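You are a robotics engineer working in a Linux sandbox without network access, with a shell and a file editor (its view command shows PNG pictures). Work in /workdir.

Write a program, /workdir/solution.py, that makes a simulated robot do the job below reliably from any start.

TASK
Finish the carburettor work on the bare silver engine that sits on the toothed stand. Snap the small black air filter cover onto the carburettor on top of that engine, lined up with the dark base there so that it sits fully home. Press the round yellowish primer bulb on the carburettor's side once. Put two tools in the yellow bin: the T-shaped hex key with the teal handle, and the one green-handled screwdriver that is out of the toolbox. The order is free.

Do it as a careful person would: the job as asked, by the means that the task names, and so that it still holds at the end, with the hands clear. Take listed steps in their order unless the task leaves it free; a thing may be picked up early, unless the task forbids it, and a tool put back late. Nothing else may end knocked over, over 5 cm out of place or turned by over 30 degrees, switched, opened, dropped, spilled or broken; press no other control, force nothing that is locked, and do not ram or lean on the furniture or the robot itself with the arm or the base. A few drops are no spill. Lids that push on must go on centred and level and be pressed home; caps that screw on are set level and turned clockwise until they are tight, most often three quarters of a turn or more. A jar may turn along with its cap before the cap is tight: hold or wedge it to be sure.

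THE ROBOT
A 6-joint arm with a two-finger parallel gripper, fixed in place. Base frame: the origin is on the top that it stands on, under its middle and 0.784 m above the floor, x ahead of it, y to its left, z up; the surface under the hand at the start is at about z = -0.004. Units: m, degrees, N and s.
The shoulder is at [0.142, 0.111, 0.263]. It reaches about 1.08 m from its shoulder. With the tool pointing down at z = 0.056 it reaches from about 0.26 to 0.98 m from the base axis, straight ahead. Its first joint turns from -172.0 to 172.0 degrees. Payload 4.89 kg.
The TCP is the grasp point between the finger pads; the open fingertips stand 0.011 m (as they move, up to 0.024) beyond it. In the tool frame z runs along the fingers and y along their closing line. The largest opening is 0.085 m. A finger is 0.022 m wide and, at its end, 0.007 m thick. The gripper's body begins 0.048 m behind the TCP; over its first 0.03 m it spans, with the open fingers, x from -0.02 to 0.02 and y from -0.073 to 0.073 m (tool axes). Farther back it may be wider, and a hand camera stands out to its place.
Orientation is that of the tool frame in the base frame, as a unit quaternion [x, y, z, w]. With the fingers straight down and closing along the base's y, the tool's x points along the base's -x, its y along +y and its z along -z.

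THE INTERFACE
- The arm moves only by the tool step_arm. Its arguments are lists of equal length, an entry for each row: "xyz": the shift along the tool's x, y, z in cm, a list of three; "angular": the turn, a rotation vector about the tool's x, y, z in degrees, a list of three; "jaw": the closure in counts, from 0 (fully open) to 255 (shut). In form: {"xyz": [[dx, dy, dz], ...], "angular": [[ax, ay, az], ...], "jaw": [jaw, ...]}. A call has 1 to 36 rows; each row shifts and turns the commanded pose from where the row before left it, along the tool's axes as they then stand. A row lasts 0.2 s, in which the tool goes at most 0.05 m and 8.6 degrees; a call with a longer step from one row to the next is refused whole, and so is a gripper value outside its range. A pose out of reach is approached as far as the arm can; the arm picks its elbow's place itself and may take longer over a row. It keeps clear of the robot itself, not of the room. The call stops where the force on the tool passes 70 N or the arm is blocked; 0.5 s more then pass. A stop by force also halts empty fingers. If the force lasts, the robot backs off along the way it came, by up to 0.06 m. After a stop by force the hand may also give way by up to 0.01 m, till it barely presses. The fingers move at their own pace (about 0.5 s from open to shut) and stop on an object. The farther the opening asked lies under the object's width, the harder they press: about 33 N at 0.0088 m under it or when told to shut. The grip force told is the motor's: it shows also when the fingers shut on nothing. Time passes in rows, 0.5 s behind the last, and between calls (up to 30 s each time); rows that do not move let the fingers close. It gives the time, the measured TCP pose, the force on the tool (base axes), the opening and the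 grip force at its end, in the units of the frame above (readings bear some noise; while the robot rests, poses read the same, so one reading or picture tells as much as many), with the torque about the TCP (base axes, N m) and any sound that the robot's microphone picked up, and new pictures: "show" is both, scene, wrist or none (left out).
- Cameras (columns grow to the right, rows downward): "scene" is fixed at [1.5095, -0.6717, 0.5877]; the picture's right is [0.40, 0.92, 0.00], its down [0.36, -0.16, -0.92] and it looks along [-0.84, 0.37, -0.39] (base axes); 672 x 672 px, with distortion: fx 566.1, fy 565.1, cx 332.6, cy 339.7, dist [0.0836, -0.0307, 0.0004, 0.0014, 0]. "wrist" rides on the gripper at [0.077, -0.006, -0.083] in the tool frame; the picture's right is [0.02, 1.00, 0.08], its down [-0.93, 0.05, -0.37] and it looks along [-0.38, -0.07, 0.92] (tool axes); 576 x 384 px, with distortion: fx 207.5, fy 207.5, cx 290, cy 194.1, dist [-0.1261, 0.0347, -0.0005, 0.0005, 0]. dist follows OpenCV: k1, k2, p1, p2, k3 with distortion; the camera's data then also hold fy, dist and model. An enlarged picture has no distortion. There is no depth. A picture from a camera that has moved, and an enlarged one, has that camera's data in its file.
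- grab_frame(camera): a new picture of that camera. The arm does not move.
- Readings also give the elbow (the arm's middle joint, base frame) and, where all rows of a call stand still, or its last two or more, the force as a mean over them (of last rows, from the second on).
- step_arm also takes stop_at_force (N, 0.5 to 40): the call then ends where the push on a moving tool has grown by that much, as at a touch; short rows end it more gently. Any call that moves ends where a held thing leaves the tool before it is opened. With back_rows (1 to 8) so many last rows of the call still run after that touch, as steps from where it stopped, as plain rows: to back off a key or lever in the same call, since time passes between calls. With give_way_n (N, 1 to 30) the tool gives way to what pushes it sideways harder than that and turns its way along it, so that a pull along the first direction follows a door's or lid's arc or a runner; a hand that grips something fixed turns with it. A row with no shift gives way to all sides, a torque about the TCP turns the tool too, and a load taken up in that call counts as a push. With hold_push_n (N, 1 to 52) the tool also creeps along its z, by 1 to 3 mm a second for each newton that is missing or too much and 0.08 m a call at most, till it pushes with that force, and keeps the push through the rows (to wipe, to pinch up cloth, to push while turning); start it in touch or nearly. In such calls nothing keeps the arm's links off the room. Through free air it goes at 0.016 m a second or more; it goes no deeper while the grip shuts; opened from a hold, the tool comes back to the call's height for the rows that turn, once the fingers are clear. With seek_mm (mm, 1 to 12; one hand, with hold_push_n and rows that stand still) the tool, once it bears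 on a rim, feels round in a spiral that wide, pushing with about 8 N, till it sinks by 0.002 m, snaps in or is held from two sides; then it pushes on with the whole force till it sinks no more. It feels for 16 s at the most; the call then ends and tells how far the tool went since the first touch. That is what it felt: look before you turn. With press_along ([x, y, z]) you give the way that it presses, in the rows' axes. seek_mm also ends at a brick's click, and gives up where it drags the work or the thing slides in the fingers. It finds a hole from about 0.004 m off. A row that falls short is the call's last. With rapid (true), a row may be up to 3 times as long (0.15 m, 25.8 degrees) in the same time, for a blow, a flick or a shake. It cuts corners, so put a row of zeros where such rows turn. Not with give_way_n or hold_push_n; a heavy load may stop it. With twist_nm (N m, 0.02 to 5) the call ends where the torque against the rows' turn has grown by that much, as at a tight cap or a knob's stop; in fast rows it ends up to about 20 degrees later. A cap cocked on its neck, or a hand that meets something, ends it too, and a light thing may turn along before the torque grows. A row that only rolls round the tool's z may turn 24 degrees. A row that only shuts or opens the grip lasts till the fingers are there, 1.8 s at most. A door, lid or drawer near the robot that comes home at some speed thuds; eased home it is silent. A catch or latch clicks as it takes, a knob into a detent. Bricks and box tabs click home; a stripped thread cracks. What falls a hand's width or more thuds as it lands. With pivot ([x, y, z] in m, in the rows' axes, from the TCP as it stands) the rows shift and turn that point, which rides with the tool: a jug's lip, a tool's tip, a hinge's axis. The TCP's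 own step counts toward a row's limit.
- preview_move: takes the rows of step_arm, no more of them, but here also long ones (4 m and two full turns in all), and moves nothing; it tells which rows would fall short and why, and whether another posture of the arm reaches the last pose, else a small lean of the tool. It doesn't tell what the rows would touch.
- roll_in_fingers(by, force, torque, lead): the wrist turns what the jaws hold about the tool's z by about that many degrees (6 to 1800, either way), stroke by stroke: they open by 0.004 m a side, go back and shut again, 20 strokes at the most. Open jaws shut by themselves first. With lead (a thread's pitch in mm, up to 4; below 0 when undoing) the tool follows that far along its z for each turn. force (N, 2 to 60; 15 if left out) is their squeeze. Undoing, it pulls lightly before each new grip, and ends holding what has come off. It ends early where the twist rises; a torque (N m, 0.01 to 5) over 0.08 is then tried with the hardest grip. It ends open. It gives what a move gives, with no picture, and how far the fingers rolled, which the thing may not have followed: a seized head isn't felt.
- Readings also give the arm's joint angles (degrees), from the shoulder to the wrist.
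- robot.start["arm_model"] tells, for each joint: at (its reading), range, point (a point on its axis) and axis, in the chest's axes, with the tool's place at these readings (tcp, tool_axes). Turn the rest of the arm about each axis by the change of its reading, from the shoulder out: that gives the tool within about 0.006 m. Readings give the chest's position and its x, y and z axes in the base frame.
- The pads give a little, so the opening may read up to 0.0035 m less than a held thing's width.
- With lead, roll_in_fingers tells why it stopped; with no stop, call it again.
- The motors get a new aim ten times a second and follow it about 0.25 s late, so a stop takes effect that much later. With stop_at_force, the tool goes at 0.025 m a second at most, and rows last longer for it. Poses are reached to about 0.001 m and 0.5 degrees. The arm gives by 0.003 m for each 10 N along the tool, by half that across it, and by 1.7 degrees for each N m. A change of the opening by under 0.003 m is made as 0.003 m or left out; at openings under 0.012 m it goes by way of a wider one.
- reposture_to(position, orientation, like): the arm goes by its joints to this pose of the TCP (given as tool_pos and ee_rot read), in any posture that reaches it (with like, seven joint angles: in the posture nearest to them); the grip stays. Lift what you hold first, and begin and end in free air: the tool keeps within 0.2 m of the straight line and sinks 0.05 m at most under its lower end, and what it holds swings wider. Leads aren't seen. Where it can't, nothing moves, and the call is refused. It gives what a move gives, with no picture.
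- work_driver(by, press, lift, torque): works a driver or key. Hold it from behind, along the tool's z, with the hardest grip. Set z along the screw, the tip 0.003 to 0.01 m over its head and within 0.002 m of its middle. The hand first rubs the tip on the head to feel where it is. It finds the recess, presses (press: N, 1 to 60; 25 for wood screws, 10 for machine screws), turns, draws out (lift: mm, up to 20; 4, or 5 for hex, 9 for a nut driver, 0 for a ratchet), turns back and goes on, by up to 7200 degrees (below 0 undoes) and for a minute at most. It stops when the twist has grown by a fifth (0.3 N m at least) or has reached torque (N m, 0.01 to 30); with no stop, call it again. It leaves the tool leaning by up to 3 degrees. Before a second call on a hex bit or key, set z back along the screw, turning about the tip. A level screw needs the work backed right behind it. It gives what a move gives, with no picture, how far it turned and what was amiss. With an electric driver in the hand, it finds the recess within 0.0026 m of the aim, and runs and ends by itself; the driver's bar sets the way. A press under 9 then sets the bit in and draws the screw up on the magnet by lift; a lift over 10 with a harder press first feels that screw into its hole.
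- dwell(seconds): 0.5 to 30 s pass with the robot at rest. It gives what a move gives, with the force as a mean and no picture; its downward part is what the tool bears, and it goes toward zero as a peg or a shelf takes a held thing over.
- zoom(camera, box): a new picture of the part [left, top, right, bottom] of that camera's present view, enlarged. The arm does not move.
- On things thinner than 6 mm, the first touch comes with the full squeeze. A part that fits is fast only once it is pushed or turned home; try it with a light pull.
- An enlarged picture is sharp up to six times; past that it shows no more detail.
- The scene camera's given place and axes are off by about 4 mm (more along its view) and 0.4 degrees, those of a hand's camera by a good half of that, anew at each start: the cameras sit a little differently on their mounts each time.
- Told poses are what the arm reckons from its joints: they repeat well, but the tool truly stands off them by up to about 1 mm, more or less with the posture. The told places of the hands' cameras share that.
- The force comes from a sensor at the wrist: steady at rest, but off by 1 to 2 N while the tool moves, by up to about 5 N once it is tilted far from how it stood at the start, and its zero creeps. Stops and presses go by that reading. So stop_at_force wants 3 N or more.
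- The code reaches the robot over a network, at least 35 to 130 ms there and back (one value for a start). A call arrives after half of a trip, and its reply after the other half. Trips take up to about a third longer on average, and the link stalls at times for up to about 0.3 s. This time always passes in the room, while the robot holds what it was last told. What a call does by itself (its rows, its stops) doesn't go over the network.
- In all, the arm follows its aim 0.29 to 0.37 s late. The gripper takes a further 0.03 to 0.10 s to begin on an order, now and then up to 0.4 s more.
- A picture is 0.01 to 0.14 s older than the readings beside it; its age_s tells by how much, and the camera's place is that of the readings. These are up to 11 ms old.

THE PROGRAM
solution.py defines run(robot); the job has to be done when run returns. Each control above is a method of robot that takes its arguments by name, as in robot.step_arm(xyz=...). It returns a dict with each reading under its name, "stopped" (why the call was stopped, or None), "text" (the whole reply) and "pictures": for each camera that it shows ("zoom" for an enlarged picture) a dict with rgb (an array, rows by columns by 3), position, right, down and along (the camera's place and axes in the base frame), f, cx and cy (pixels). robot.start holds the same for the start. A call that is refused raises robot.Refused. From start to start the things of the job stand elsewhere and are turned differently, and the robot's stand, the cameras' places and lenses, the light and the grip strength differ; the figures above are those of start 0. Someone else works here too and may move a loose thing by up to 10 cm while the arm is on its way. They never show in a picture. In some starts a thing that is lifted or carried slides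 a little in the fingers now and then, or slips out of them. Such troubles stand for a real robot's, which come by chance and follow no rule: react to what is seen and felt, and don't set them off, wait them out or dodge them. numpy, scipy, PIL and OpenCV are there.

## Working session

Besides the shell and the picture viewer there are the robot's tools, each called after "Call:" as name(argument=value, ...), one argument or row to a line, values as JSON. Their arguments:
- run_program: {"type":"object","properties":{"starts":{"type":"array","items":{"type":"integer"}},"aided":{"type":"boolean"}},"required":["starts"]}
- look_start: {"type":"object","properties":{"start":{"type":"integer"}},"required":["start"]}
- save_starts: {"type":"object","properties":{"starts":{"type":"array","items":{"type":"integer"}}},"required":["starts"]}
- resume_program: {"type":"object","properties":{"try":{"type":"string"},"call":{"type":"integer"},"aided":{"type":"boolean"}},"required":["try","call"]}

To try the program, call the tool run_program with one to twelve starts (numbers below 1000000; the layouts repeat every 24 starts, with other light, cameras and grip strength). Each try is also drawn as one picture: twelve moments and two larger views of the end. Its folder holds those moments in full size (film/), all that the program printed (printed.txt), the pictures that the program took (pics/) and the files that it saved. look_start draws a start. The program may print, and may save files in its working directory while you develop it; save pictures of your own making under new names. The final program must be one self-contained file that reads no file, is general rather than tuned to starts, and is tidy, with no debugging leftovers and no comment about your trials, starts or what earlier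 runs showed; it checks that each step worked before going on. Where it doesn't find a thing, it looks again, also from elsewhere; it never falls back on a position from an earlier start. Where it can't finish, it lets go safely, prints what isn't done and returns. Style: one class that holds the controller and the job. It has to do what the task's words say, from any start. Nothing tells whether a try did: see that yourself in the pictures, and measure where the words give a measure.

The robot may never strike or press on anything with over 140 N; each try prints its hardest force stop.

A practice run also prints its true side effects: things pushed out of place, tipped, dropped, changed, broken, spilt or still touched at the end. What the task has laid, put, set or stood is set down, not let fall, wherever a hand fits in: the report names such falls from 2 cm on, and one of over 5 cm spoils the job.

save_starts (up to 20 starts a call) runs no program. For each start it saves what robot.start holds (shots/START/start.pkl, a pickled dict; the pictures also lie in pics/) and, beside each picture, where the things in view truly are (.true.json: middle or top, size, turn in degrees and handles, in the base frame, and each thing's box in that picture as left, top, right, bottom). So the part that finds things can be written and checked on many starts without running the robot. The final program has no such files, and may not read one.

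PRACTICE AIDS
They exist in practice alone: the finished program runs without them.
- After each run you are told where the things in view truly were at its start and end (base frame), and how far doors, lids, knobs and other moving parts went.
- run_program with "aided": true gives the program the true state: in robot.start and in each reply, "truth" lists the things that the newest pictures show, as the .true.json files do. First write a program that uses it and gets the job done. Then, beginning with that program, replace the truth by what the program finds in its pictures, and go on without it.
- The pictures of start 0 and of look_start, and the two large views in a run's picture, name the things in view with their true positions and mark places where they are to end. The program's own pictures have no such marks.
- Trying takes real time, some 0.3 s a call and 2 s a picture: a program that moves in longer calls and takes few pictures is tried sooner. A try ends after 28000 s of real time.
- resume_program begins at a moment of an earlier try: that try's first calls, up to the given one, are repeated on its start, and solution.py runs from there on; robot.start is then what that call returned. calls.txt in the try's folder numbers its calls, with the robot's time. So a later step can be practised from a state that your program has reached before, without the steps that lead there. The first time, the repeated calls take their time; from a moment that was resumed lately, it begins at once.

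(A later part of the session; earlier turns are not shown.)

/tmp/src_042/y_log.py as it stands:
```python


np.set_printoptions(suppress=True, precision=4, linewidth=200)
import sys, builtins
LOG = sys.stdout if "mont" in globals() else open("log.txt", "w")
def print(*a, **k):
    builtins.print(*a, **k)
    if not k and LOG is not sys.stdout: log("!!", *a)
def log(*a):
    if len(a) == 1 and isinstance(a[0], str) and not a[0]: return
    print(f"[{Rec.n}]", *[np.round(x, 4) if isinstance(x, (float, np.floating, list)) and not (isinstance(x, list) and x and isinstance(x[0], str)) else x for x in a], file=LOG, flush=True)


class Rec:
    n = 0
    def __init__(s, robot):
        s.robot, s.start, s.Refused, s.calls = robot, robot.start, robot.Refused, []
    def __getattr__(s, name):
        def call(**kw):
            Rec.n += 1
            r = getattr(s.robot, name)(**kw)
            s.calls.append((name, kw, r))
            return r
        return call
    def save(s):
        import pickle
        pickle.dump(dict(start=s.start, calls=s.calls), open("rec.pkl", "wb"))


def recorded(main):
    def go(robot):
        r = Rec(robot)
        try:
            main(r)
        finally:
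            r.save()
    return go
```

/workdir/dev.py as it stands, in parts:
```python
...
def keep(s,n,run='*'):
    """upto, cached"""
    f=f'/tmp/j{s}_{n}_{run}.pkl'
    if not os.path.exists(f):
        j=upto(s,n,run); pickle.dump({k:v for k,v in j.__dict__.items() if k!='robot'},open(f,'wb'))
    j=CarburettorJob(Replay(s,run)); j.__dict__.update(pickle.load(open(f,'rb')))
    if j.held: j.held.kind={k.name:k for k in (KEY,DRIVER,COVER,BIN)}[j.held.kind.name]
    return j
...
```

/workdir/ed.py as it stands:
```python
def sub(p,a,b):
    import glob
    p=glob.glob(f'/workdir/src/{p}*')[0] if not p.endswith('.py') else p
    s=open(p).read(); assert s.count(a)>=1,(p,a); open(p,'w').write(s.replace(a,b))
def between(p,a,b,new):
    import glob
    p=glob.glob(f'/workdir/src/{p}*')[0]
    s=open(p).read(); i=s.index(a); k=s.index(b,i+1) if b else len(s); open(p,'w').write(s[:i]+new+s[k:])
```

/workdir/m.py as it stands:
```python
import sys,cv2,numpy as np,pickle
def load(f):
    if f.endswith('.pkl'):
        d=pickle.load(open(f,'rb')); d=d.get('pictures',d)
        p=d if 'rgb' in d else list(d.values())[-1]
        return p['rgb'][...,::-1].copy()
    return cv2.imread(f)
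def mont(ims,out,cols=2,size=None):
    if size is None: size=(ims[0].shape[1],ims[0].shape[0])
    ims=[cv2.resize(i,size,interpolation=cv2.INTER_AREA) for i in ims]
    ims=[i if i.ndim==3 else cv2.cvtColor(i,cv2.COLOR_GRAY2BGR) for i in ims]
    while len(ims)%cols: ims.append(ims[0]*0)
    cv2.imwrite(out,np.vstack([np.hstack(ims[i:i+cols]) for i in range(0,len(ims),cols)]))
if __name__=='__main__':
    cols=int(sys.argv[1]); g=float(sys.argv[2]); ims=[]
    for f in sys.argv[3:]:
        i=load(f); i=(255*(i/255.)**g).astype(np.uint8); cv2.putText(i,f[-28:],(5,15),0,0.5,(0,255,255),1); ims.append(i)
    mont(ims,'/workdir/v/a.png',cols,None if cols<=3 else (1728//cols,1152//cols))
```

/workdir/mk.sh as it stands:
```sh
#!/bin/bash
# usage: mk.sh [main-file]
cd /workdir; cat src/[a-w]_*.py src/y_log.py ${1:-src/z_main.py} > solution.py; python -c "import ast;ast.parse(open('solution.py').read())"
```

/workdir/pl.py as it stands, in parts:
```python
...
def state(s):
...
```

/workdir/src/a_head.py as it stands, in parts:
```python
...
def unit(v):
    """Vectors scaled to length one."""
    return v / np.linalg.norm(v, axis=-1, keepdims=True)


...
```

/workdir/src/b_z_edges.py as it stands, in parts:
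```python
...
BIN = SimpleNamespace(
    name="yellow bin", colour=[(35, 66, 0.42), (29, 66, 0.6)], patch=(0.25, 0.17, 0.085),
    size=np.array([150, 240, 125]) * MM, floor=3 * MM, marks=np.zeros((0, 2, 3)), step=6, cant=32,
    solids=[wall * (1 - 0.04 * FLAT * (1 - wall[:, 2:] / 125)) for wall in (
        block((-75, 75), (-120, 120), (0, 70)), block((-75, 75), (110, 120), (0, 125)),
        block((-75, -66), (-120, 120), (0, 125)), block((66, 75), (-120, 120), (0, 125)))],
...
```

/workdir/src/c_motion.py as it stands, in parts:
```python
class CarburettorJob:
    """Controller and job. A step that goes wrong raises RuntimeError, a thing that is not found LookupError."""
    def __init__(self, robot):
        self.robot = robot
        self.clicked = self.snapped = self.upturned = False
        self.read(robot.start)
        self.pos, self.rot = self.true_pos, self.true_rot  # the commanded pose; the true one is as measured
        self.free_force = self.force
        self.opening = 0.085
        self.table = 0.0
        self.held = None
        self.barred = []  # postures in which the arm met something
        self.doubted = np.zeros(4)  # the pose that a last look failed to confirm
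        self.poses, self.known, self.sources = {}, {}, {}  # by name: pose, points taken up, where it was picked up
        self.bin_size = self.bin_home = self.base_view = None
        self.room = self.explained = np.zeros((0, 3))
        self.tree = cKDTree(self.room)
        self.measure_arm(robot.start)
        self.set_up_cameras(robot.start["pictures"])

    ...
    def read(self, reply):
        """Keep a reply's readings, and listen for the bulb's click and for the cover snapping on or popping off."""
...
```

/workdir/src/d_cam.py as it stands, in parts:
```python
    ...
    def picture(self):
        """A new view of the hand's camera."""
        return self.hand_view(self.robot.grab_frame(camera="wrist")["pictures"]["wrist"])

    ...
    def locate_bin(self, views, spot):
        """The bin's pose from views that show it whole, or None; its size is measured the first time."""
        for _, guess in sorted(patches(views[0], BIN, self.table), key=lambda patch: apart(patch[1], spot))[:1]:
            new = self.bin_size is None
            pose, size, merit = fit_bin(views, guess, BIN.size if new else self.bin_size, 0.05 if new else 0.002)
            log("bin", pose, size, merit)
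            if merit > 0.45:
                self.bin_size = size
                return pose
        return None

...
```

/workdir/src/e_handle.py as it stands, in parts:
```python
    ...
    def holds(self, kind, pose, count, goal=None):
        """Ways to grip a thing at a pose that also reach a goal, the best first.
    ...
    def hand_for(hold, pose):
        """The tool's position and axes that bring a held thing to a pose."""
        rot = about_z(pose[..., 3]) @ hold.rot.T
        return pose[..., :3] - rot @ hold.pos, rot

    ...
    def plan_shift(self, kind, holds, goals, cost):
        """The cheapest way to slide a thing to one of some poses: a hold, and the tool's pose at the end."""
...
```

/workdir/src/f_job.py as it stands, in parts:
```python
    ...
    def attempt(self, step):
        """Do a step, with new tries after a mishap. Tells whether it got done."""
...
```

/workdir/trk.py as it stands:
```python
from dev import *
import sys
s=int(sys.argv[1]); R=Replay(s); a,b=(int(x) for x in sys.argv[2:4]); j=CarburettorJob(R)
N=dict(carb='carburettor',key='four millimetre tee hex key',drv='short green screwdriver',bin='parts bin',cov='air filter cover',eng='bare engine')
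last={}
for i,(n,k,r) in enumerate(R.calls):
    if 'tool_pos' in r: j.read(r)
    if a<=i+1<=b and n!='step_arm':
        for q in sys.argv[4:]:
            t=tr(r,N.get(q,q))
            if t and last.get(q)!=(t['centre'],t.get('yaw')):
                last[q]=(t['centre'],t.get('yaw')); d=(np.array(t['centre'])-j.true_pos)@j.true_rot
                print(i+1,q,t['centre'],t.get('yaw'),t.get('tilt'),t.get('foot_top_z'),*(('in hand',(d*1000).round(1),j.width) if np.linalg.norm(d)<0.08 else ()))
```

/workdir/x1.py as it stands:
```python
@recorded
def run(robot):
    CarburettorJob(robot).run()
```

```bash
cd /workdir && cat dev.py; cat x3.py; grep -h "gripped yellow\|shift yellow\|astray" runs/04[0-3]_start*/log.txt runs/03[6-9]_start*/log.txt | grep -v "0.033\|-0.034\|-0.035" | cut -c1-110 | head -70
```

```text
import pickle,glob,os,numpy as np,cv2,time
from m import mont
np.set_printoptions(suppress=True,precision=4,linewidth=200)
exec(''.join(open(f).read() for f in sorted(glob.glob('/workdir/src/[a-wy]_*.py'))))
def job(D):
    j=CarburettorJob(SimpleNamespace(start=D['start'])); return j
def data(s,run='*'):
    return pickle.load(open(sorted(glob.glob(f'/workdir/runs/{run}_start{s}/data.pkl'))[-1],'rb'))
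def hmap(P,res=0.005,stat=np.maximum):
    H=np.full((int(1.5/res),int(1.8/res)),-1.0); i=((P[:,0]+0.2)/res).astype(int); k=((P[:,1]+1.2)/res).astype(int)
    ok=(i>=0)&(k>=0)&(i<H.shape[0])&(k<H.shape[1]); np.maximum.at(H,(i[ok],k[ok]),P[ok,2])
    im=cv2.applyColorMap(np.clip((H+0.03)/0.35*255,0,255).astype(np.uint8),cv2.COLORMAP_TURBO); im[H<-0.1]=0
    return im
class End(BaseException): pass
class Replay:
    Refused=KeyError
    def __init__(s,start,run='*',stop=10**9):
        f=sorted(glob.glob(f'/workdir/runs/{run}_start{start}/rec.pkl'))[-1]
        d=pickle.load(open(f,'rb')); s.start,s.calls,s.i,s.stop=d['start'],d['calls'],0,stop; Rec.n=0
    def __getattr__(s,name):
        def call(**kw):
            if s.i>=min(len(s.calls),s.stop): raise End()
            n,k,r=s.calls[s.i]; s.i+=1; Rec.n=s.i
            if n!=name or (n=='step_arm' and (len(k['xyz'])!=len(kw['xyz']) or abs(np.array(k['xyz'])-kw['xyz']).max()>0.05)): print('DIVERGED at',s.i,n,name); raise End()
            return r
        return call
def old(start,run='*'):
    """namespace of the program as it ran"""
    f=sorted(glob.glob(f'/workdir/runs/{run}_start{start}/rec.pkl'))[-1].replace('rec.pkl','solution.py')
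    ns={'mont':1}; exec(open(f).read(),ns); ns['Rec']=Rec; return ns
def state_at(R,j,n):
    """set the job's readings as they were at call n; returns that reply"""
    for c in R.calls[:n]:
        if 'tool_pos' in c[2]: last=c[2]
    j.read(last); j.pos,j.rot=j.true_pos,j.true_rot
    return R.calls[n-1][2]
def tr(r,name):
    for t in r.get('truth') or []:
        if t['name']==name: return t
def recal(R,j,ns,table):
    corners = block((-0.03, 0.03), (-0.03, 0.03), [0]); shots=[]; j.mount=np.zeros(6)
    for n in ns:
        r=state_at(R,j,n); c=tr(r,'carburettor'); v=j.hand_view(r['pictures']['zoom'])
        pose=fit_base(v,search_edges([v],BASE.marks,np.r_[c['centre'][:2],c['centre'][2]+0.018],0.02,0.001)[0])[0]
        shots.append((v,project(v,placed(corners,pose))))
    def misses(v):
        off = [(project(remounted(view, v[4:]), placed(corners, v[:4])) - pixels) * np.linalg.norm(view.pos - pose[:3]) / view.f for view, pixels in shots]
        return np.r_[np.ravel(off) / 0.0003, v[4:] / [0.002, 0.002, 0.003, 0.004, 0.004, 0.004]]
    o = least_squares(misses, np.r_[pose, j.mount], loss="soft_l1", f_scale=2, x_scale=MM); print(o.status,o.nfev,o.cost); o = least_squares(misses, np.r_[pose, j.mount], x_scale=MM); best=o.x; print(o.status,o.nfev,o.cost,o.fun.round(1))
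    j.mount=best[4:]; d=best[2]-BASE.height-table; j.mount[:3]+=d*j.eye_axes[2]; j.table=table
    print('mount',j.mount*1000,abs(misses(best)[:-6]).max(),d)
def upto(s,n,run='*'):
    """the job as it stood after call n, carried over to the present code"""
    ns=old(s,run); ns['log']=lambda *a:None; ns['print']=lambda *a:None
    R=Replay(s,run,stop=n); o=ns['CarburettorJob'](R)
    try: o.run()
    except End: pass
    j=CarburettorJob(R); j.__dict__.update(o.__dict__)
    if j.held: j.held.kind={k.name:k for k in (KEY,DRIVER,COVER,BIN)}[j.held.kind.name]
    return j
def keep(s,n,run='*'):
    """upto, cached"""
    f=f'/tmp/j{s}_{n}_{run}.pkl'
    if not os.path.exists(f):
        j=upto(s,n,run); pickle.dump({k:v for k,v in j.__dict__.items() if k!='robot'},open(f,'wb'))
    j=CarburettorJob(Replay(s,run)); j.__dict__.update(pickle.load(open(f,'rb')))
    if j.held: j.held.kind={k.name:k for k in (KEY,DRIVER,COVER,BIN)}[j.held.kind.name]
    return j
def upto2(s,n,run='*'):
    """like upto, for any main"""
    ns=old(s,run); ns['log']=lambda *a:None; ns['print']=lambda *a:None
    R=Replay(s,run,stop=n); made=[]; C=ns['CarburettorJob']; init=C.__init__
    def grab(self,robot): made.append(self); init(self,robot)
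    C.__init__=grab
    main=ns['run'].__closure__[0].cell_contents
    try: main(R)
    except End: pass
    j=CarburettorJob(R); j.__dict__.update(made[0].__dict__)
    if j.held: j.held.kind={k.name:k for k in (KEY,DRIVER,COVER,BIN)}[j.held.kind.name]
    return j
upto=upto2
@recorded
def run(robot):
    j = CarburettorJob(robot)
    rng = np.random.default_rng(int(abs(robot.start["pictures"]["scene"]["position"][0]) * 1e6))
    pick, push, n = j.pick_up, j.push_home, [0, 0]
    def pick_up(kind, goal):
        pos, rot = pick(kind, goal); n[0] += 1
        off = rng.uniform(4, 11) * MM * about_z(rng.uniform(0, 7))[:, 0] * (n[0] == 1)
        log("forced", off)
        return pos + off, about_z(rng.uniform(-0.1, 0.1) * (n[0] == 1)) @ rot
    def push_home(most, lowest):
        n[1] += 1
        push(4 if n[1] == 2 else most, lowest)
    j.pick_up, j.push_home = pick_up, push_home
    j.attempt(j.get_bearings); print(j.attempt(j.fit_cover)); j.back_off()
    j.picture()
[76] shift yellow bin [-0.0757  0.      0.1289] 0.4189 [ 0.0826 -0.112  -0.9903] by [-0.1028  0.1226  0.    ] 
[86] gripped yellow bin 0.0073 [ 0.07 -0.52 -0.15] 0.2 [-0.0004 -0.0004 -0.0003]
[167] astray [-0.099   0.1238  0.     -6.2825]
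[167] shift yellow bin [-0.0756  0.      0.128 ] 0.4189 [ 0.0826 -0.112  -0.9903] by [ 0.0991 -0.1238  0.    ]
[177] gripped yellow bin 0.0073 [-0.44  0.16 -0.65] 0.0 [ 0.0001 -0.0001  0.0004]
[188] astray [-0.0039  0.0027  0.      0.0086]
[96] shift yellow bin [-0.0707 -0.0442  0.1376] 1.1734 [ 0.2362 -0.174  -0.956 ] by [-0.12    0.2078  0.    ] 
[106] gripped yellow bin 0.0088 [ 0.51 -0.7   0.62] 0.1 [ 0.0003 -0.0003  0.0008]
[188] astray [-0.1252  0.1903  0.     -0.2369]
[188] shift yellow bin [-0.071  -0.0029  0.1381] 1.0891 [ 0.321  -0.1136 -0.9403] by [ 0.0985 -0.1982  0.    ]
[198] gripped yellow bin 0.0099 [-0.01 -0.94  0.49] 0.1 [0.0005 0.0001 0.    ]
[209] astray [-0.0205 -0.0014  0.     -0.0931]
[85] shift yellow bin [0.0648 0.0445 0.1356] 0.587 [ 0.309  -0.0062 -0.9511] by [-0.1532  0.1286  0.    ] 0.98
[96] gripped yellow bin 0.0 [0.92 0.02 1.27] 26.4 [-0.0007 -0.      0.    ]
[104] shift yellow bin [0.0644 0.0455 0.135 ] 0.7127 [ 0.4067 -0.0042 -0.9135] by [-0.0684  0.1879  0.    ] 1.
[112] shift yellow bin [0.0648 0.0064 0.1349] 0.6283 [ 0.5   -0.006 -0.866] by [-0.0684  0.1879  0.    ] 1.083
[122] gripped yellow bin 0.0029 [-0.54 -0.39  2.35] 28.7 [ 0.0001  0.0002 -0.0002]
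[206] astray [-0.1348  0.138   0.      0.0048]
[206] shift yellow bin [0.0645 0.044  0.1344] 0.587 [ 0.309  -0.0062 -0.9511] by [ 0.1351 -0.1378  0.    ] 0.5
[214] astray [-0.1352  0.1389  0.      0.0041]
[214] shift yellow bin [0.0645 0.0441 0.1344] 0.587 [ 0.309  -0.0062 -0.9511] by [ 0.1355 -0.1387  0.    ] 0.5
[222] astray [-0.1354  0.1387  0.      0.0045]
[222] shift yellow bin [0.0645 0.044  0.1343] 0.587 [ 0.309  -0.0062 -0.9511] by [ 0.1357 -0.1385  0.    ] 0.5
[230] astray [-0.1353  0.1388  0.      0.0054]
[230] shift yellow bin [0.0645 0.044  0.1343] 0.587 [ 0.309  -0.0062 -0.9511] by [ 0.1357 -0.1385  0.    ] 0.5
[238] astray [-0.1356  0.1389  0.      0.0053]
[238] shift yellow bin [0.0645 0.044  0.1343] 0.587 [ 0.309  -0.0062 -0.9511] by [ 0.136  -0.1387  0.    ] 0.5
[246] astray [-0.1353  0.1389  0.      0.0052]
[246] shift yellow bin [0.0645 0.0441 0.1343] 0.587 [ 0.309  -0.0062 -0.9511] by [ 0.1357 -0.1387  0.    ] 0.5
[302] astray [-0.1323  0.1403  0.      0.0019]
[302] shift yellow bin [0.0643 0.0442 0.1343] 0.587 [ 0.309  -0.0062 -0.9511] by [ 0.1324 -0.1402  0.    ] 0.5
[311] gripped yellow bin 0.0029 [1.76 0.54 1.04] 28.1 [ 0.0005  0.0001 -0.0003]
[322] astray [ 0.0008 -0.0044  0.     -0.004 ]
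[76] shift yellow bin [-0.0696  0.0396  0.1194] 0.3357 [ 0.0534 -0.0899 -0.9945] by [-0.1     0.1732  0.    ] 
[85] gripped yellow bin 0.0029 [-0.56 -1.44  0.39] 23.6 [-0.0001 -0.0006  0.0004]
[164] astray [-0.0997  0.1719  0.      0.001 ]
[164] shift yellow bin [-0.0692  0.0395  0.1192] 0.3357 [ 0.0534 -0.0899 -0.9945] by [ 0.0997 -0.1718  0.    ]
[174] gripped yellow bin 0.0029 [-0.25 -0.83  0.29] 24.8 [ 0.0001 -0.0005  0.0007]
[185] astray [-0.0006  0.0045  0.      0.0125]
[73] shift yellow bin 12 (np.float64(1.06), array([-0.  , -0.26,  0.  ]))
[82] gripped yellow bin 0.003 [ 0.05 -1.69  1.12] 30.7 [-0.0002 -0.0002  0.0001]
[162] astray [ 0.002  -0.2598  0.     -0.0044]
[162] shift yellow bin 12 (np.float64(0.0), array([-0.002 ,  0.2601,  0.    ]))
[172] gripped yellow bin 0.003 [-0.25 -1.31  0.13] 30.5 [-0.0001  0.0001  0.0003]
[183] astray [-0.0027  0.0005  0.      0.0018]
[75] shift yellow bin 12 (np.float64(0.19), array([-0.1576,  0.0278,  0.    ]))
[85] gripped yellow bin 0.0032 [-1.26  0.21  1.8 ] 39.5 [ 0.0004 -0.0006  0.0001]
[169] astray [-0.1566  0.0234  0.     -0.0055]
[169] shift yellow bin 12 (np.float64(0.0), array([ 0.1564, -0.0238,  0.    ]))
[179] gripped yellow bin 0.0032 [-0.16  0.75  1.  ] 40.1 [-0.0005  0.0001  0.0005]
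[190] astray [0.0023 0.0007 0.     0.0055]
[76] shift yellow bin 12 (np.float64(0.69), array([-0.1379,  0.1157,  0.    ]))
[86] gripped yellow bin 0.0069 [-0.97  0.29  0.59] 0.3 [ 0.0008  0.0007 -0.0009]
[165] astray [-0.1273  0.1196  0.     -6.3497]
[165] shift yellow bin 12 (np.float64(0.42), array([ 0.1232, -0.1225,  0.    ]))
[175] gripped yellow bin 0.0063 [ 0.32 -0.08  0.56] 0.0 [-0.0006  0.0004 -0.0002]
[186] astray [-0.001   0.0007  0.      0.0039]
[86] shift yellow bin 12 (np.float64(1.77), array([-0.1839,  0.1543,  0.    ]))
[95] gripped yellow bin 0.0092 [ 2.31  0.69 -0.28] 0.1 [-0.0002  0.0002 -0.0002]
[176] astray [-0.1742  0.1261  0.     -0.2145]
[176] shift yellow bin 12 (np.float64(1.26), array([ 0.1651, -0.1414,  0.    ]))
[186] gripped yellow bin 0.01 [ 1.7   0.34 -1.37] 0.0 [-0.0003  0.0009 -0.0002]
[212] gripped yellow bin 0.0088 [ 1.58  0.34 -0.81] 0.0 [ 0.0003  0.0002 -0.0001]
[239] gripped yellow bin 0.0092 [ 1.6   0.2  -1.92] 0.1 [-0.0008  0.0001 -0.0002]
[266] gripped yellow bin 0.0095 [ 1.43  0.57 -1.53] 0.0 [0.0002 0.0001 0.0004]
[293] gripped yellow bin 0.01 [ 1.4   0.24 -1.08] 0.1 [-0.0003  0.0001  0.0003]
[319] gripped yellow bin 0.0083 [ 1.61 -0.08 -1.42] 0.1 [-0.0002  0.0001 -0.0001]
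[330] astray [-0.0361 -0.0244  0.     -0.0401]
[378] gripped yellow bin 0.0128 [ 2.11  0.35 -1.32] 0.2 [-0.0002  0.0003 -0.0003]
[389] astray [-0.0361 -0.0247  0.     -0.0405]
```

```bash
cd /workdir && cat x2.py | head -30; sed -n 174,178p runs/043_start94/calls.txt | cut -c1-150; python - <<'EOF'
exec(open('dev.py').read())
j=keep(94,176,'043'); print(os.path.getsize('/tmp/j94_176_043.pkl')/1e6, j.bin_home, j.poses[BIN.name])
hs=j.holds(BIN,j.poses[BIN.name],60,j.bin_home)
for h in hs[:8]: print(round(h.cost,2), -h.pos@h.rot, h.rot[2], h.closing)
hs=j.holds(BIN,j.bin_home,60,j.bin_home)
print(len(hs),{tuple(np.round(-h.pos@h.rot,2)[:2]) for h in hs}, {round(h.closing,4) for h in hs})
EOF
```

```text
@recorded
def run(robot):
    j = CarburettorJob(robot)
    SEAT[3] = 0
    j.attempt(j.get_bearings)
    for i in range(4):
        try: j.fit_cover(); break
        except RuntimeError as e:
            print(e); j.back_off()
            if "not snapped" in str(e): break
    print(j.snapped); j.back_off()
    j.picture()
174 311.0 s grab_frame
175 312.3 s step_arm
176 312.4 s grab_frame
177 319.8 s step_arm
178 319.9 s grab_frame
64.795938 [ 0.8453 -0.6947 -0.0014 -0.9907] [ 0.6711 -0.5685 -0.0014 -1.2053]
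1.09 [-0.0703 -0.0029  0.1376] [ 0.2696  0.2079 -0.9403] 0.00933965918379098
1.09 [-0.0703 -0.0029  0.1376] [ 0.2696  0.2079 -0.9403] 0.00933965918379098
1.17 [-0.0702 -0.044   0.1369] [ 0.2741  0.1045 -0.956 ] 0.00933965918379098
1.17 [-0.0702 -0.044   0.1369] [ 0.2741  0.1045 -0.956 ] 0.00933965918379098
1.21 [-0.0703 -0.0042  0.138 ] [ 0.2621  0.309  -0.9142] 0.00933965918379098
1.21 [-0.0703 -0.0042  0.138 ] [ 0.2621  0.309  -0.9142] 0.00933965918379098
1.26 [-0.07   -0.0849  0.1359] [ 0.2756 -0.     -0.9613] 0.00933965918379098
1.26 [-0.07   -0.0849  0.1359] [ 0.2756 -0.     -0.9613] 0.00933965918379098
60 {(np.float64(-0.07), np.float64(-0.01)), (np.float64(-0.07), np.float64(-0.05)), (np.float64(-0.07), np.float64(-0.09)), (np.float64(-0.07), np.float64(-0.08)), (np.float64(-0.07), np.float64(-0.04)), (np.float64(-0.07), np.float64(-0.0)), (np.float64(-0.07), np.float64(0.04))} {np.float64(0.0093), np.float64(0.0124)}
```

```bash
cd /workdir && python - <<'EOF'
from ed import sub, between
sub('d_c','''            if merit > 0.45:
                self.bin_size = size
''','''            if merit > 0.45:
                self.bin_size = size if new else self.bin_size
''')
exec(open('dev.py').read())
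import base64,zlib
j=keep(94,176,'043'); d={k:v for k,v in j.__dict__.items() if k!='robot'}
d['views']=d['views'][-1:]; d['scans']=d['scans'][-6:]; d['news']={}; d['bin_size']=np.array([0.1318,0.2517,0.1361])
b=base64.b64encode(zlib.compress(pickle.dumps(d))); print(len(b))
pickle.dump(d,open('/workdir/state.pkl','wb'))
open('x4.py','w').write('''@recorded
def run(robot):
    import pickle
    j = CarburettorJob.__new__(CarburettorJob); j.robot = robot
    j.__dict__.update(pickle.load(open("/workdir/state.pkl", "rb")))
    take, slide = j.take, j.slide
    def t(hold):
        hold.closing -= 0.003
        take(hold); j.picture(); robot.grab_frame(camera="scene")
    def s(*a, **k):
        r = slide(*a, **k)
        if j.held: j.picture(); log("held", j.width, j.reply["gripper_force"], j.force)
        return r
    j.take, j.slide = t, s
    home = j.bin_home
    j.attempt(j.put_bin_back)
    j.bin_home = home + [-0.04, -0.025, 0, 0]
    j.attempt(j.put_bin_back)
    j.bin_home = home
    j.attempt(j.put_bin_back)
''')
EOF
./mk.sh x4.py
```

```text
6613708
```

Call:
resume_program(
  try="043_start94",
  call=176,
  aided=true,
)

```text
start 94: the program ran to its end; ended at 430 s after 90 calls; force stops 0; side effects: none; picture: runs/044_start94/film.png
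truly, at the start (base frame, m): carburettor middle [0.482, -0.22, 0.268], turned 54.0 degrees; primer bulb middle [0.496, -0.18, 0.264], slid to -0.0 (shut 0.0, open 0.006); four millimetre tee hex key middle [0.739, 0.027, 0.007], turned -10.0 degrees; parts bin middle [0.846, -0.695, 0.065], turned -57.0 degrees; short green screwdriver middle [0.877, -0.215, 0.006], turned -24.0 degrees; throttle lever middle [0.463, -0.184, 0.264], turned to -0.0 degrees (shut 0.0, open 60.0); spark plug boot middle [0.637, 0.218, 0.151], turned 109.0 degrees; right carburettor screw middle [0.472, -0.192, 0.264], turned 54.0 degrees; ignition lead middle [0.604, 0.19, 0.129]; left carburettor screw middle [0.482, -0.22, 0.264], turned 54.0 degrees; spare engine spark plug middle [0.639, 0.225, 0.131], turned 109.0 degrees; intake block middle [0.477, -0.206, 0.239], turned 54.0 degrees; second engine cover middle [0.606, 0.277, 0.106], turned 109.0 degrees; spark plug middle [0.424, -0.159, 0.188], turned 54.0 degrees; choke lever middle [0.51, -0.245, 0.277], turned to 0.0 degrees (shut 0.0, open 40.0)
truly, at the end (base frame, m): carburettor middle [0.481, -0.222, 0.268], turned 54.0 degrees; primer bulb middle [0.494, -0.181, 0.264], slid to -0.0 (shut 0.0, open 0.006); four millimetre tee hex key middle [0.828, -0.676, 0.011], turned 45.0 degrees; parts bin middle [0.852, -0.71, 0.065], turned -61.0 degrees; short green screwdriver middle [0.877, -0.646, 0.011], turned 45.0 degrees
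truly, parts that move: primer bulb slides from 0 (shut) to 6 (open) mm: -0 at the start, -0 to 6 on the way, -0 at the end; throttle lever turns from 0 (shut) to 60 (open) degrees: -0 at the start, -0 to -0 on the way, -0 at the end; choke lever turns from 0 (shut) to 40 (open) degrees: 0 at the start, 0 to 0 on the way, 0 at the end; starter cup turns from 0 (shut) to 360 (open) degrees: -0 at the start, -0 to -0 on the way, -0 at the end; teal pliers handle turns from 0 (shut) to 32 (open) degrees: -0 at the start, -0 to -0 on the way, -0 at the end; red pliers handle turns from 0 (shut) to 32 (open) degrees: 0 at the start, 0 to 0 on the way, 0 at the end
```

```bash
cd /workdir && grep -v "check bin\|\] bin" runs/044_start94/log.txt | cut -c1-130; python - <<'EOF'
import pickle
d=pickle.load(open('runs/044_start94/rec.pkl','rb'))
for i,(n,k,r) in enumerate(d['calls']):
    T={t['name']:t for t in r.get('truth') or []}
    if 'parts bin' in T: t=T['parts bin']; print(i+1,t['centre'],t['yaw'],t['foot_top_z'])
EOF
```

```text
[4] astray [-0.1732  0.1241  0.     -0.2124]
[4] shift yellow bin 12 (np.float64(1.26), array([ 0.1686, -0.1469,  0.    ]))
[14] gripped yellow bin 0.0077 [1.77 1.88 0.1 ] 25.2 [-0.0001  0.     -0.0005]
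[18] held 0.0053 19.6 [ 0.9  0.2 -4.3]
[20] held 0.0044 18.1 [ 1.3  0.7 -4.5]
[22] held 0.0041 18.3 [ 0.4  1.  -4.1]
[30] astray [ 0.0035 -0.0163  0.     -0.0576]
[34] astray [ 0.0435  0.008   0.     -0.0568]
[34] shift yellow bin 12 (np.float64(1.47), array([-0.0457, -0.0122,  0.    ]))
[44] gripped yellow bin 0.0112 [ 0.1  -0.58 -0.34] 17.5 [-0.0001 -0.0001 -0.0007]
[48] held 0.0109 19.6 [ 2.   1.  -5.4]
[50] held 0.0121 11.2 [ 2.3  0.  -0.8]
[52] held 0.0095 6.4 [1.7 1.4 1.7]
[60] astray [-0.0018 -0.0048  0.     -0.0278]
[64] astray [-0.0425 -0.0297  0.     -0.026 ]
[64] shift yellow bin 12 (np.float64(1.26), array([0.0422, 0.0269, 0.    ]))
[74] gripped yellow bin 0.0027 [ 1.32  0.62 -1.96] 20.9 [ 0.0002 -0.0006  0.0007]
[78] held 0.0027 20.8 [ 1.3  0.8 -2. ]
[80] held 0.0027 21.1 [ 1.1  0.5 -5.6]
[82] held 0.0027 21.3 [ 1.2  0.1 -5.3]
[90] astray [ 0.0055 -0.0144  0.     -0.0681]
1 [0.674, -0.567, 0.065] -69.0 [-0.002, 0.132]
2 [0.674, -0.567, 0.065] -69.0 [-0.002, 0.132]
3 [0.674, -0.567, 0.065] -69.0 [-0.002, 0.132]
4 [0.674, -0.567, 0.065] -69.0 [-0.002, 0.132]
5 [0.674, -0.567, 0.065] -69.0 [-0.002, 0.132]
6 [0.674, -0.567, 0.065] -69.0 [-0.002, 0.132]
7 [0.674, -0.567, 0.065] -69.0 [-0.002, 0.132]
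8 [0.674, -0.567, 0.065] -69.0 [-0.002, 0.132]
9 [0.675, -0.569, 0.065] -68.0 [-0.002, 0.132]
10 [0.675, -0.569, 0.065] -68.0 [-0.002, 0.132]
11 [0.675, -0.569, 0.065] -68.0 [-0.002, 0.132]
12 [0.675, -0.569, 0.065] -68.0 [-0.002, 0.132]
13 [0.676, -0.573, 0.067] -69.0 [-0.002, 0.135]
14 [0.676, -0.573, 0.067] -69.0 [-0.002, 0.135]
15 [0.676, -0.573, 0.067] -69.0 [-0.002, 0.135]
16 [0.676, -0.573, 0.067] -69.0 [-0.002, 0.135]
17 [0.677, -0.579, 0.074] -69.0 [-0.002, 0.15]
18 [0.677, -0.579, 0.074] -69.0 [-0.002, 0.15]
19 [0.852, -0.706, 0.079] -57.0 [-0.003, 0.162]
20 [0.852, -0.706, 0.079] -57.0 [-0.003, 0.162]
21 [0.852, -0.706, 0.079] -57.0 [-0.003, 0.161]
22 [0.852, -0.706, 0.079] -57.0 [-0.003, 0.161]
23 [0.852, -0.706, 0.08] -57.0 [-0.003, 0.163]
24 [0.849, -0.712, 0.065] -60.0 [-0.002, 0.132]
25 [0.849, -0.712, 0.065] -60.0 [-0.002, 0.132]
26 [0.849, -0.712, 0.065] -60.0 [-0.002, 0.132]
27 [0.849, -0.712, 0.065] -60.0 [-0.002, 0.132]
28 [0.849, -0.712, 0.065] -60.0 [-0.002, 0.132]
29 [0.849, -0.712, 0.065] -60.0 [-0.002, 0.132]
30 [0.849, -0.712, 0.065] -60.0 [-0.002, 0.132]
31 [0.849, -0.712, 0.065] -60.0 [-0.002, 0.132]
32 [0.849, -0.712, 0.065] -60.0 [-0.002, 0.132]
33 [0.849, -0.712, 0.065] -60.0 [-0.002, 0.132]
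34 [0.849, -0.712, 0.065] -60.0 [-0.002, 0.132]
35 [0.849, -0.712, 0.065] -60.0 [-0.002, 0.132]
36 [0.849, -0.712, 0.065] -60.0 [-0.002, 0.132]
37 [0.849, -0.712, 0.065] -60.0 [-0.002, 0.132]
38 [0.849, -0.712, 0.065] -60.0 [-0.002, 0.132]
39 [0.85, -0.713, 0.065] -60.0 [-0.002, 0.132]
40 [0.85, -0.713, 0.065] -60.0 [-0.002, 0.132]
41 [0.85, -0.713, 0.065] -60.0 [-0.002, 0.132]
42 [0.85, -0.713, 0.065] -60.0 [-0.002, 0.132]
43 [0.85, -0.713, 0.066] -60.0 [-0.002, 0.133]
44 [0.85, -0.713, 0.066] -60.0 [-0.002, 0.133]
45 [0.85, -0.713, 0.066] -60.0 [-0.002, 0.133]
46 [0.85, -0.713, 0.066] -60.0 [-0.002, 0.133]
47 [0.851, -0.713, 0.067] -60.0 [-0.002, 0.135]
48 [0.851, -0.713, 0.067] -60.0 [-0.002, 0.135]
49 [0.801, -0.735, 0.065] -65.0 [-0.002, 0.133]
50 [0.801, -0.735, 0.065] -65.0 [-0.002, 0.133]
51 [0.805, -0.726, 0.065] -58.0 [-0.002, 0.132]
52 [0.805, -0.726, 0.065] -58.0 [-0.002, 0.132]
53 [0.805, -0.726, 0.065] -58.0 [-0.002, 0.132]
54 [0.805, -0.726, 0.065] -58.0 [-0.002, 0.132]
55 [0.805, -0.726, 0.065] -58.0 [-0.002, 0.132]
56 [0.805, -0.726, 0.065] -58.0 [-0.002, 0.132]
57 [0.805, -0.726, 0.065] -58.0 [-0.002, 0.132]
58 [0.805, -0.726, 0.065] -58.0 [-0.002, 0.132]
59 [0.805, -0.726, 0.065] -58.0 [-0.002, 0.132]
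60 [0.805, -0.726, 0.065] -58.0 [-0.002, 0.132]
61 [0.805, -0.726, 0.065] -58.0 [-0.002, 0.132]
62 [0.805, -0.726, 0.065] -58.0 [-0.002, 0.132]
63 [0.805, -0.726, 0.065] -58.0 [-0.002, 0.132]
64 [0.805, -0.726, 0.065] -58.0 [-0.002, 0.132]
65 [0.805, -0.726, 0.065] -58.0 [-0.002, 0.132]
66 [0.805, -0.726, 0.065] -58.0 [-0.002, 0.132]
67 [0.805, -0.726, 0.065] -58.0 [-0.002, 0.132]
68 [0.805, -0.726, 0.065] -58.0 [-0.002, 0.132]
69 [0.805, -0.726, 0.065] -58.0 [-0.002, 0.132]
70 [0.805, -0.726, 0.065] -58.0 [-0.002, 0.132]
71 [0.805, -0.726, 0.065] -58.0 [-0.002, 0.132]
72 [0.805, -0.726, 0.065] -58.0 [-0.002, 0.132]
73 [0.811, -0.735, 0.08] -58.0 [-0.002, 0.162]
74 [0.811, -0.736, 0.08] -58.0 [-0.002, 0.162]
75 [0.811, -0.736, 0.08] -58.0 [-0.002, 0.162]
76 [0.811, -0.736, 0.08] -58.0 [-0.002, 0.162]
77 [0.811, -0.736, 0.081] -58.0 [-0.001, 0.164]
78 [0.811, -0.736, 0.081] -58.0 [-0.001, 0.164]
79 [0.854, -0.706, 0.083] -56.0 [0.001, 0.166]
80 [0.854, -0.706, 0.083] -56.0 [0.001, 0.166]
81 [0.854, -0.706, 0.081] -57.0 [-0.001, 0.163]
82 [0.854, -0.706, 0.081] -57.0 [-0.001, 0.163]
83 [0.854, -0.706, 0.081] -57.0 [-0.001, 0.163]
84 [0.852, -0.71, 0.065] -61.0 [-0.002, 0.132]
85 [0.852, -0.71, 0.065] -61.0 [-0.002, 0.132]
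86 [0.852, -0.71, 0.065] -61.0 [-0.002, 0.132]
87 [0.852, -0.71, 0.065] -61.0 [-0.002, 0.132]
88 [0.852, -0.71, 0.065] -61.0 [-0.002, 0.132]
89 [0.852, -0.71, 0.065] -61.0 [-0.002, 0.132]
90 [0.852, -0.71, 0.065] -61.0 [-0.002, 0.132]
```

```bash
cd /workdir && rm state.pkl && python - <<'EOF'
from ed import sub, between
sub('e_h','''        hold, pos, rot = self.plan_shift(BIN, self.holds(BIN, self.poses[BIN.name], 60, goal), goals, cost)
''','''        pose = self.poses[BIN.name]
        hold, pos, rot = self.plan_shift(BIN, self.holds(BIN, pose, 60, goal), goals, cost)
        if abs(unit(pos - self.hand_for(hold, pose)[0]) @ rot[:, 1]) < 0.7:  # a loose fork would run along the wall
            hold.closing = max(hold.closing - 0.003, 0)
''')
EOF
./mk.sh x1.py; for s in 85 89 93; do echo == $s; grep -A100 "plan air" runs/043_start$s/log.txt | grep -v "push\|base" | cut -c1-150; done; python trk.py 85 150 160 cov | head -20
```

```text
== 85
[144] plan air filter cover 1.1488 (np.float64(1.1488150769793997), array([0.    , 0.0099, 0.0212]), array([-0.    , -0.2079, -0.9781]))
[146] air filter cover [ 0.7257  0.526  -0.0047  6.1459] 1.3021 0.8917
[154] gripped air filter cover 0.0623 [ 0.37 -1.3   7.03] 34.6 [-0.0003  0.0009 -0.0003]
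[155] !! Trying again: the air filter cover slipped out of the fingers.
[160] cover off [ -173.9712 -1403.4721  1000.    ] 48.2127
[165] air filter cover [ 0.7248  0.5215 -0.0047  6.1562] 1.2941 1.0512
[165] plan air filter cover 0.9832 (np.float64(0.9832336395957552), array([0.    , 0.0099, 0.0212]), array([-0.    , -0.2079, -0.9781]))
[167] air filter cover [ 0.7247  0.521  -0.0047  6.1527] 1.326 0.9524
[173] gripped air filter cover 0.0623 [ 0.37  0.57 -0.29] 34.8 [-0.0001  0.      0.0004]
[174] !! Trying again: the air filter cover slipped out of the fingers.
[179] cover off [ -176.2812 -1403.1839  1000.    ] 48.2127
[184] air filter cover [ 0.7231  0.5144 -0.0047  6.1598] 1.3019 1.0725
[184] plan air filter cover 1.1969 (np.float64(1.1968832863348098), array([0.    , 0.0099, 0.0212]), array([-0.    , -0.2079, -0.9781]))
[186] air filter cover [ 0.723   0.5139 -0.0047  6.1552] 1.3229 0.9738
[194] gripped air filter cover 0.0621 [ 0.12  0.38 -0.55] 34.7 [0.0002 0.0006 0.0008]
[197] put down air filter cover [0.0011 0.0006 0.0086] [-0.73 -0.94  4.77]
[206] air filter cover [ 0.7242  0.5132 -0.0047  6.1553] 1.1665 1.0798
[206] plan air filter cover 1.0698 (np.float64(1.0697966586243908), array([-0.    ,  0.0099,  0.0212]), array([ 0.    , -0.2079, -0.9781]))
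[208] air filter cover [ 0.7228  0.5142 -0.0047  6.1536] 1.0645 0.8272
[215] gripped air filter cover 0.0623 [ 0.11  0.63 -0.32] 34.7 [0.0003 0.0001 0.0002]
== 89
[138] plan air filter cover 0.1257 (np.float64(0.12566370614359174), array([-0.    ,  0.0092,  0.0204]), array([ 0.    , -0.1045, -0.9945]))
[140] air filter cover [ 0.8523 -0.1491 -0.0023  5.5048] 0.9033 0.8279
[147] gripped air filter cover 0.0625 [-0.5   0.13  2.77] 30.6 [-0.     -0.0004  0.0004]
[148] !! Trying again: the air filter cover slipped out of the fingers.
[153] cover off [  863.6042 -1119.9053  1000.    ] 48.2127
[158] air filter cover [ 0.8795 -0.1361 -0.0023  5.1871] 1.1096 0.7794
[158] plan air filter cover inf None
[158] shift air filter cover 12 (np.float64(0.25), array([0.0394, 0.0069, 0.    ]))
[167] drag from [-0.0005  0.0001  0.0008] [-1.35  0.18  4.37]
[168] drag to [-0.0019 -0.0013  0.0008] [-2.1 -0.9  3.3]
[175] air filter cover [ 0.9168 -0.1312 -0.0023  5.2013] 1.3089 1.1178
[175] plan air filter cover 0.8378 (np.float64(0.8378477111281761), array([0.    , 0.0092, 0.0204]), array([-0.    , -0.1045, -0.9945]))
[177] air filter cover [ 0.9165 -0.1313 -0.0023  5.1938] 1.2807 0.9225
[185] gripped air filter cover 0.0625 [-0.42 -0.62  0.23] 29.8 [-0.0001  0.0003  0.0002]
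== 93
[193] plan air filter cover 1.1534 (np.float64(1.1534344742058769), array([0.    , 0.0092, 0.0204]), array([-0.    , -0.1045, -0.9945]))
[195] air filter cover [ 0.3117 -0.396   0.0001  1.4621] 1.2893 0.9828
[203] gripped air filter cover 0.0624 [ 0.06 -0.12  0.46] 32.9 [0.0008 0.0007 0.0008]
[204] !! Trying again: the air filter cover slipped out of the fingers.
[209] cover off [-1412.3155    73.2464  1000.    ] 48.2127
[214] air filter cover [ 0.3268 -0.3876  0.0001  1.5547] 1.2475 1.1091
[214] plan air filter cover 0.3819 (np.float64(0.3819427906774936), array([0.    , 0.0108, 0.0218]), array([-0.    , -0.309 , -0.9511]))
[216] air filter cover [ 0.3269 -0.3884  0.0001  1.5592] 1.3511 1.1907
[224] gripped air filter cover 0.0617 [0.23 0.58 1.3 ] 32.5 [0.0002 0.0006 0.0006]
[241] air filter cover [ 0.4797 -0.2797  0.2899  3.9806] [1.1894 0.4151]
[241] cover off [-0.3204  3.2373  0.    ] 0.1053
[241] plan air filter cover 0.0108 (np.float64(0.010810205689268514), array([0.    , 0.008 , 0.0193]), array([-0.,  0., -1.]))
[243] air filter cover [ 0.4792 -0.2796  0.2899  3.9773] [1.2193 1.2191]
[251] gripped air filter cover 0.0617 [ 0.15 -0.48  0.82] 32.5 [-0.0003  0.0005  0.0008]
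160 cov [0.725, 0.521, 0.008] -8.0 0 [-0.005, 0.022]
```

```bash
cd /workdir && cat slips.py; for f in $(grep -l "slipped" runs/*/printed.txt); do echo -n "$(dirname $f | cut -c6-):$(grep -c slipped $f) "; done; echo; ls -d runs/03[0-9]_* runs/04[0-3]_* | wc -l
```

```text
from dev import *
import re,sys
NM={'four millimetre tee hex key':'key','short green screwdriver':'drv','air filter cover':'cov','parts bin':'bin'}
for f in sorted(glob.glob(f'runs/{sys.argv[1]}_start*/rec.pkl')):
    run,s=re.findall(r'(\d+)_start(\d+)',f)[0]
    R=Replay(s,run); j=CarburettorJob(R); ep={}; last={}; near={}; o=[]; clock=0
    for i,(n,k,r) in enumerate(R.calls):
        if 'tool_pos' in r:
            j.read(r); clock=r['clock']
            for nm,c in last.items():
                if np.linalg.norm(c-j.true_pos)<(0.16 if nm=='parts bin' else 0.1): near[nm]=True
            if 'left the tool' in r['text']: o.append(f'OUT@{i+1}')
        for t in r.get('truth') or []:
            nm=t['name']; c=np.array(t.get('centre',[0,0,0]))
            if n=='step_arm': continue
            if nm not in ('spark plug boot','ignition lead') and nm in last and np.linalg.norm(last[nm]-c)>0.012 and not near.get(nm): o.append(f'MOVED {nm}@{i+1} {(c-last[nm]).round(3)}')
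            last[nm]=c
            d=(c-j.true_pos)@j.true_rot
            if nm in NM and nm!='parts bin' and np.linalg.norm(d)<0.09 and j.reply['gripper_force']>15 and j.width>0.002:
                e=ep.setdefault(NM[nm],[]); x=(int(d[0]*1000),int(d[2]*1000),round(j.width*1000,1))
                if not e or abs(np.subtract(x,e[-1])).max()>2: e.append(x)
    print(run,s,ep,o)
025_start35:1 027_start22:1 028_start12:1 028_start14:2 028_start35:1 028_start4:2 029_start14:1 031_start58:1 031_start63:2 037_start54:2 038_start58:1 039_start55:1 041_start75:1 043_start85:2 043_start89:1 043_start93:1 
67
```

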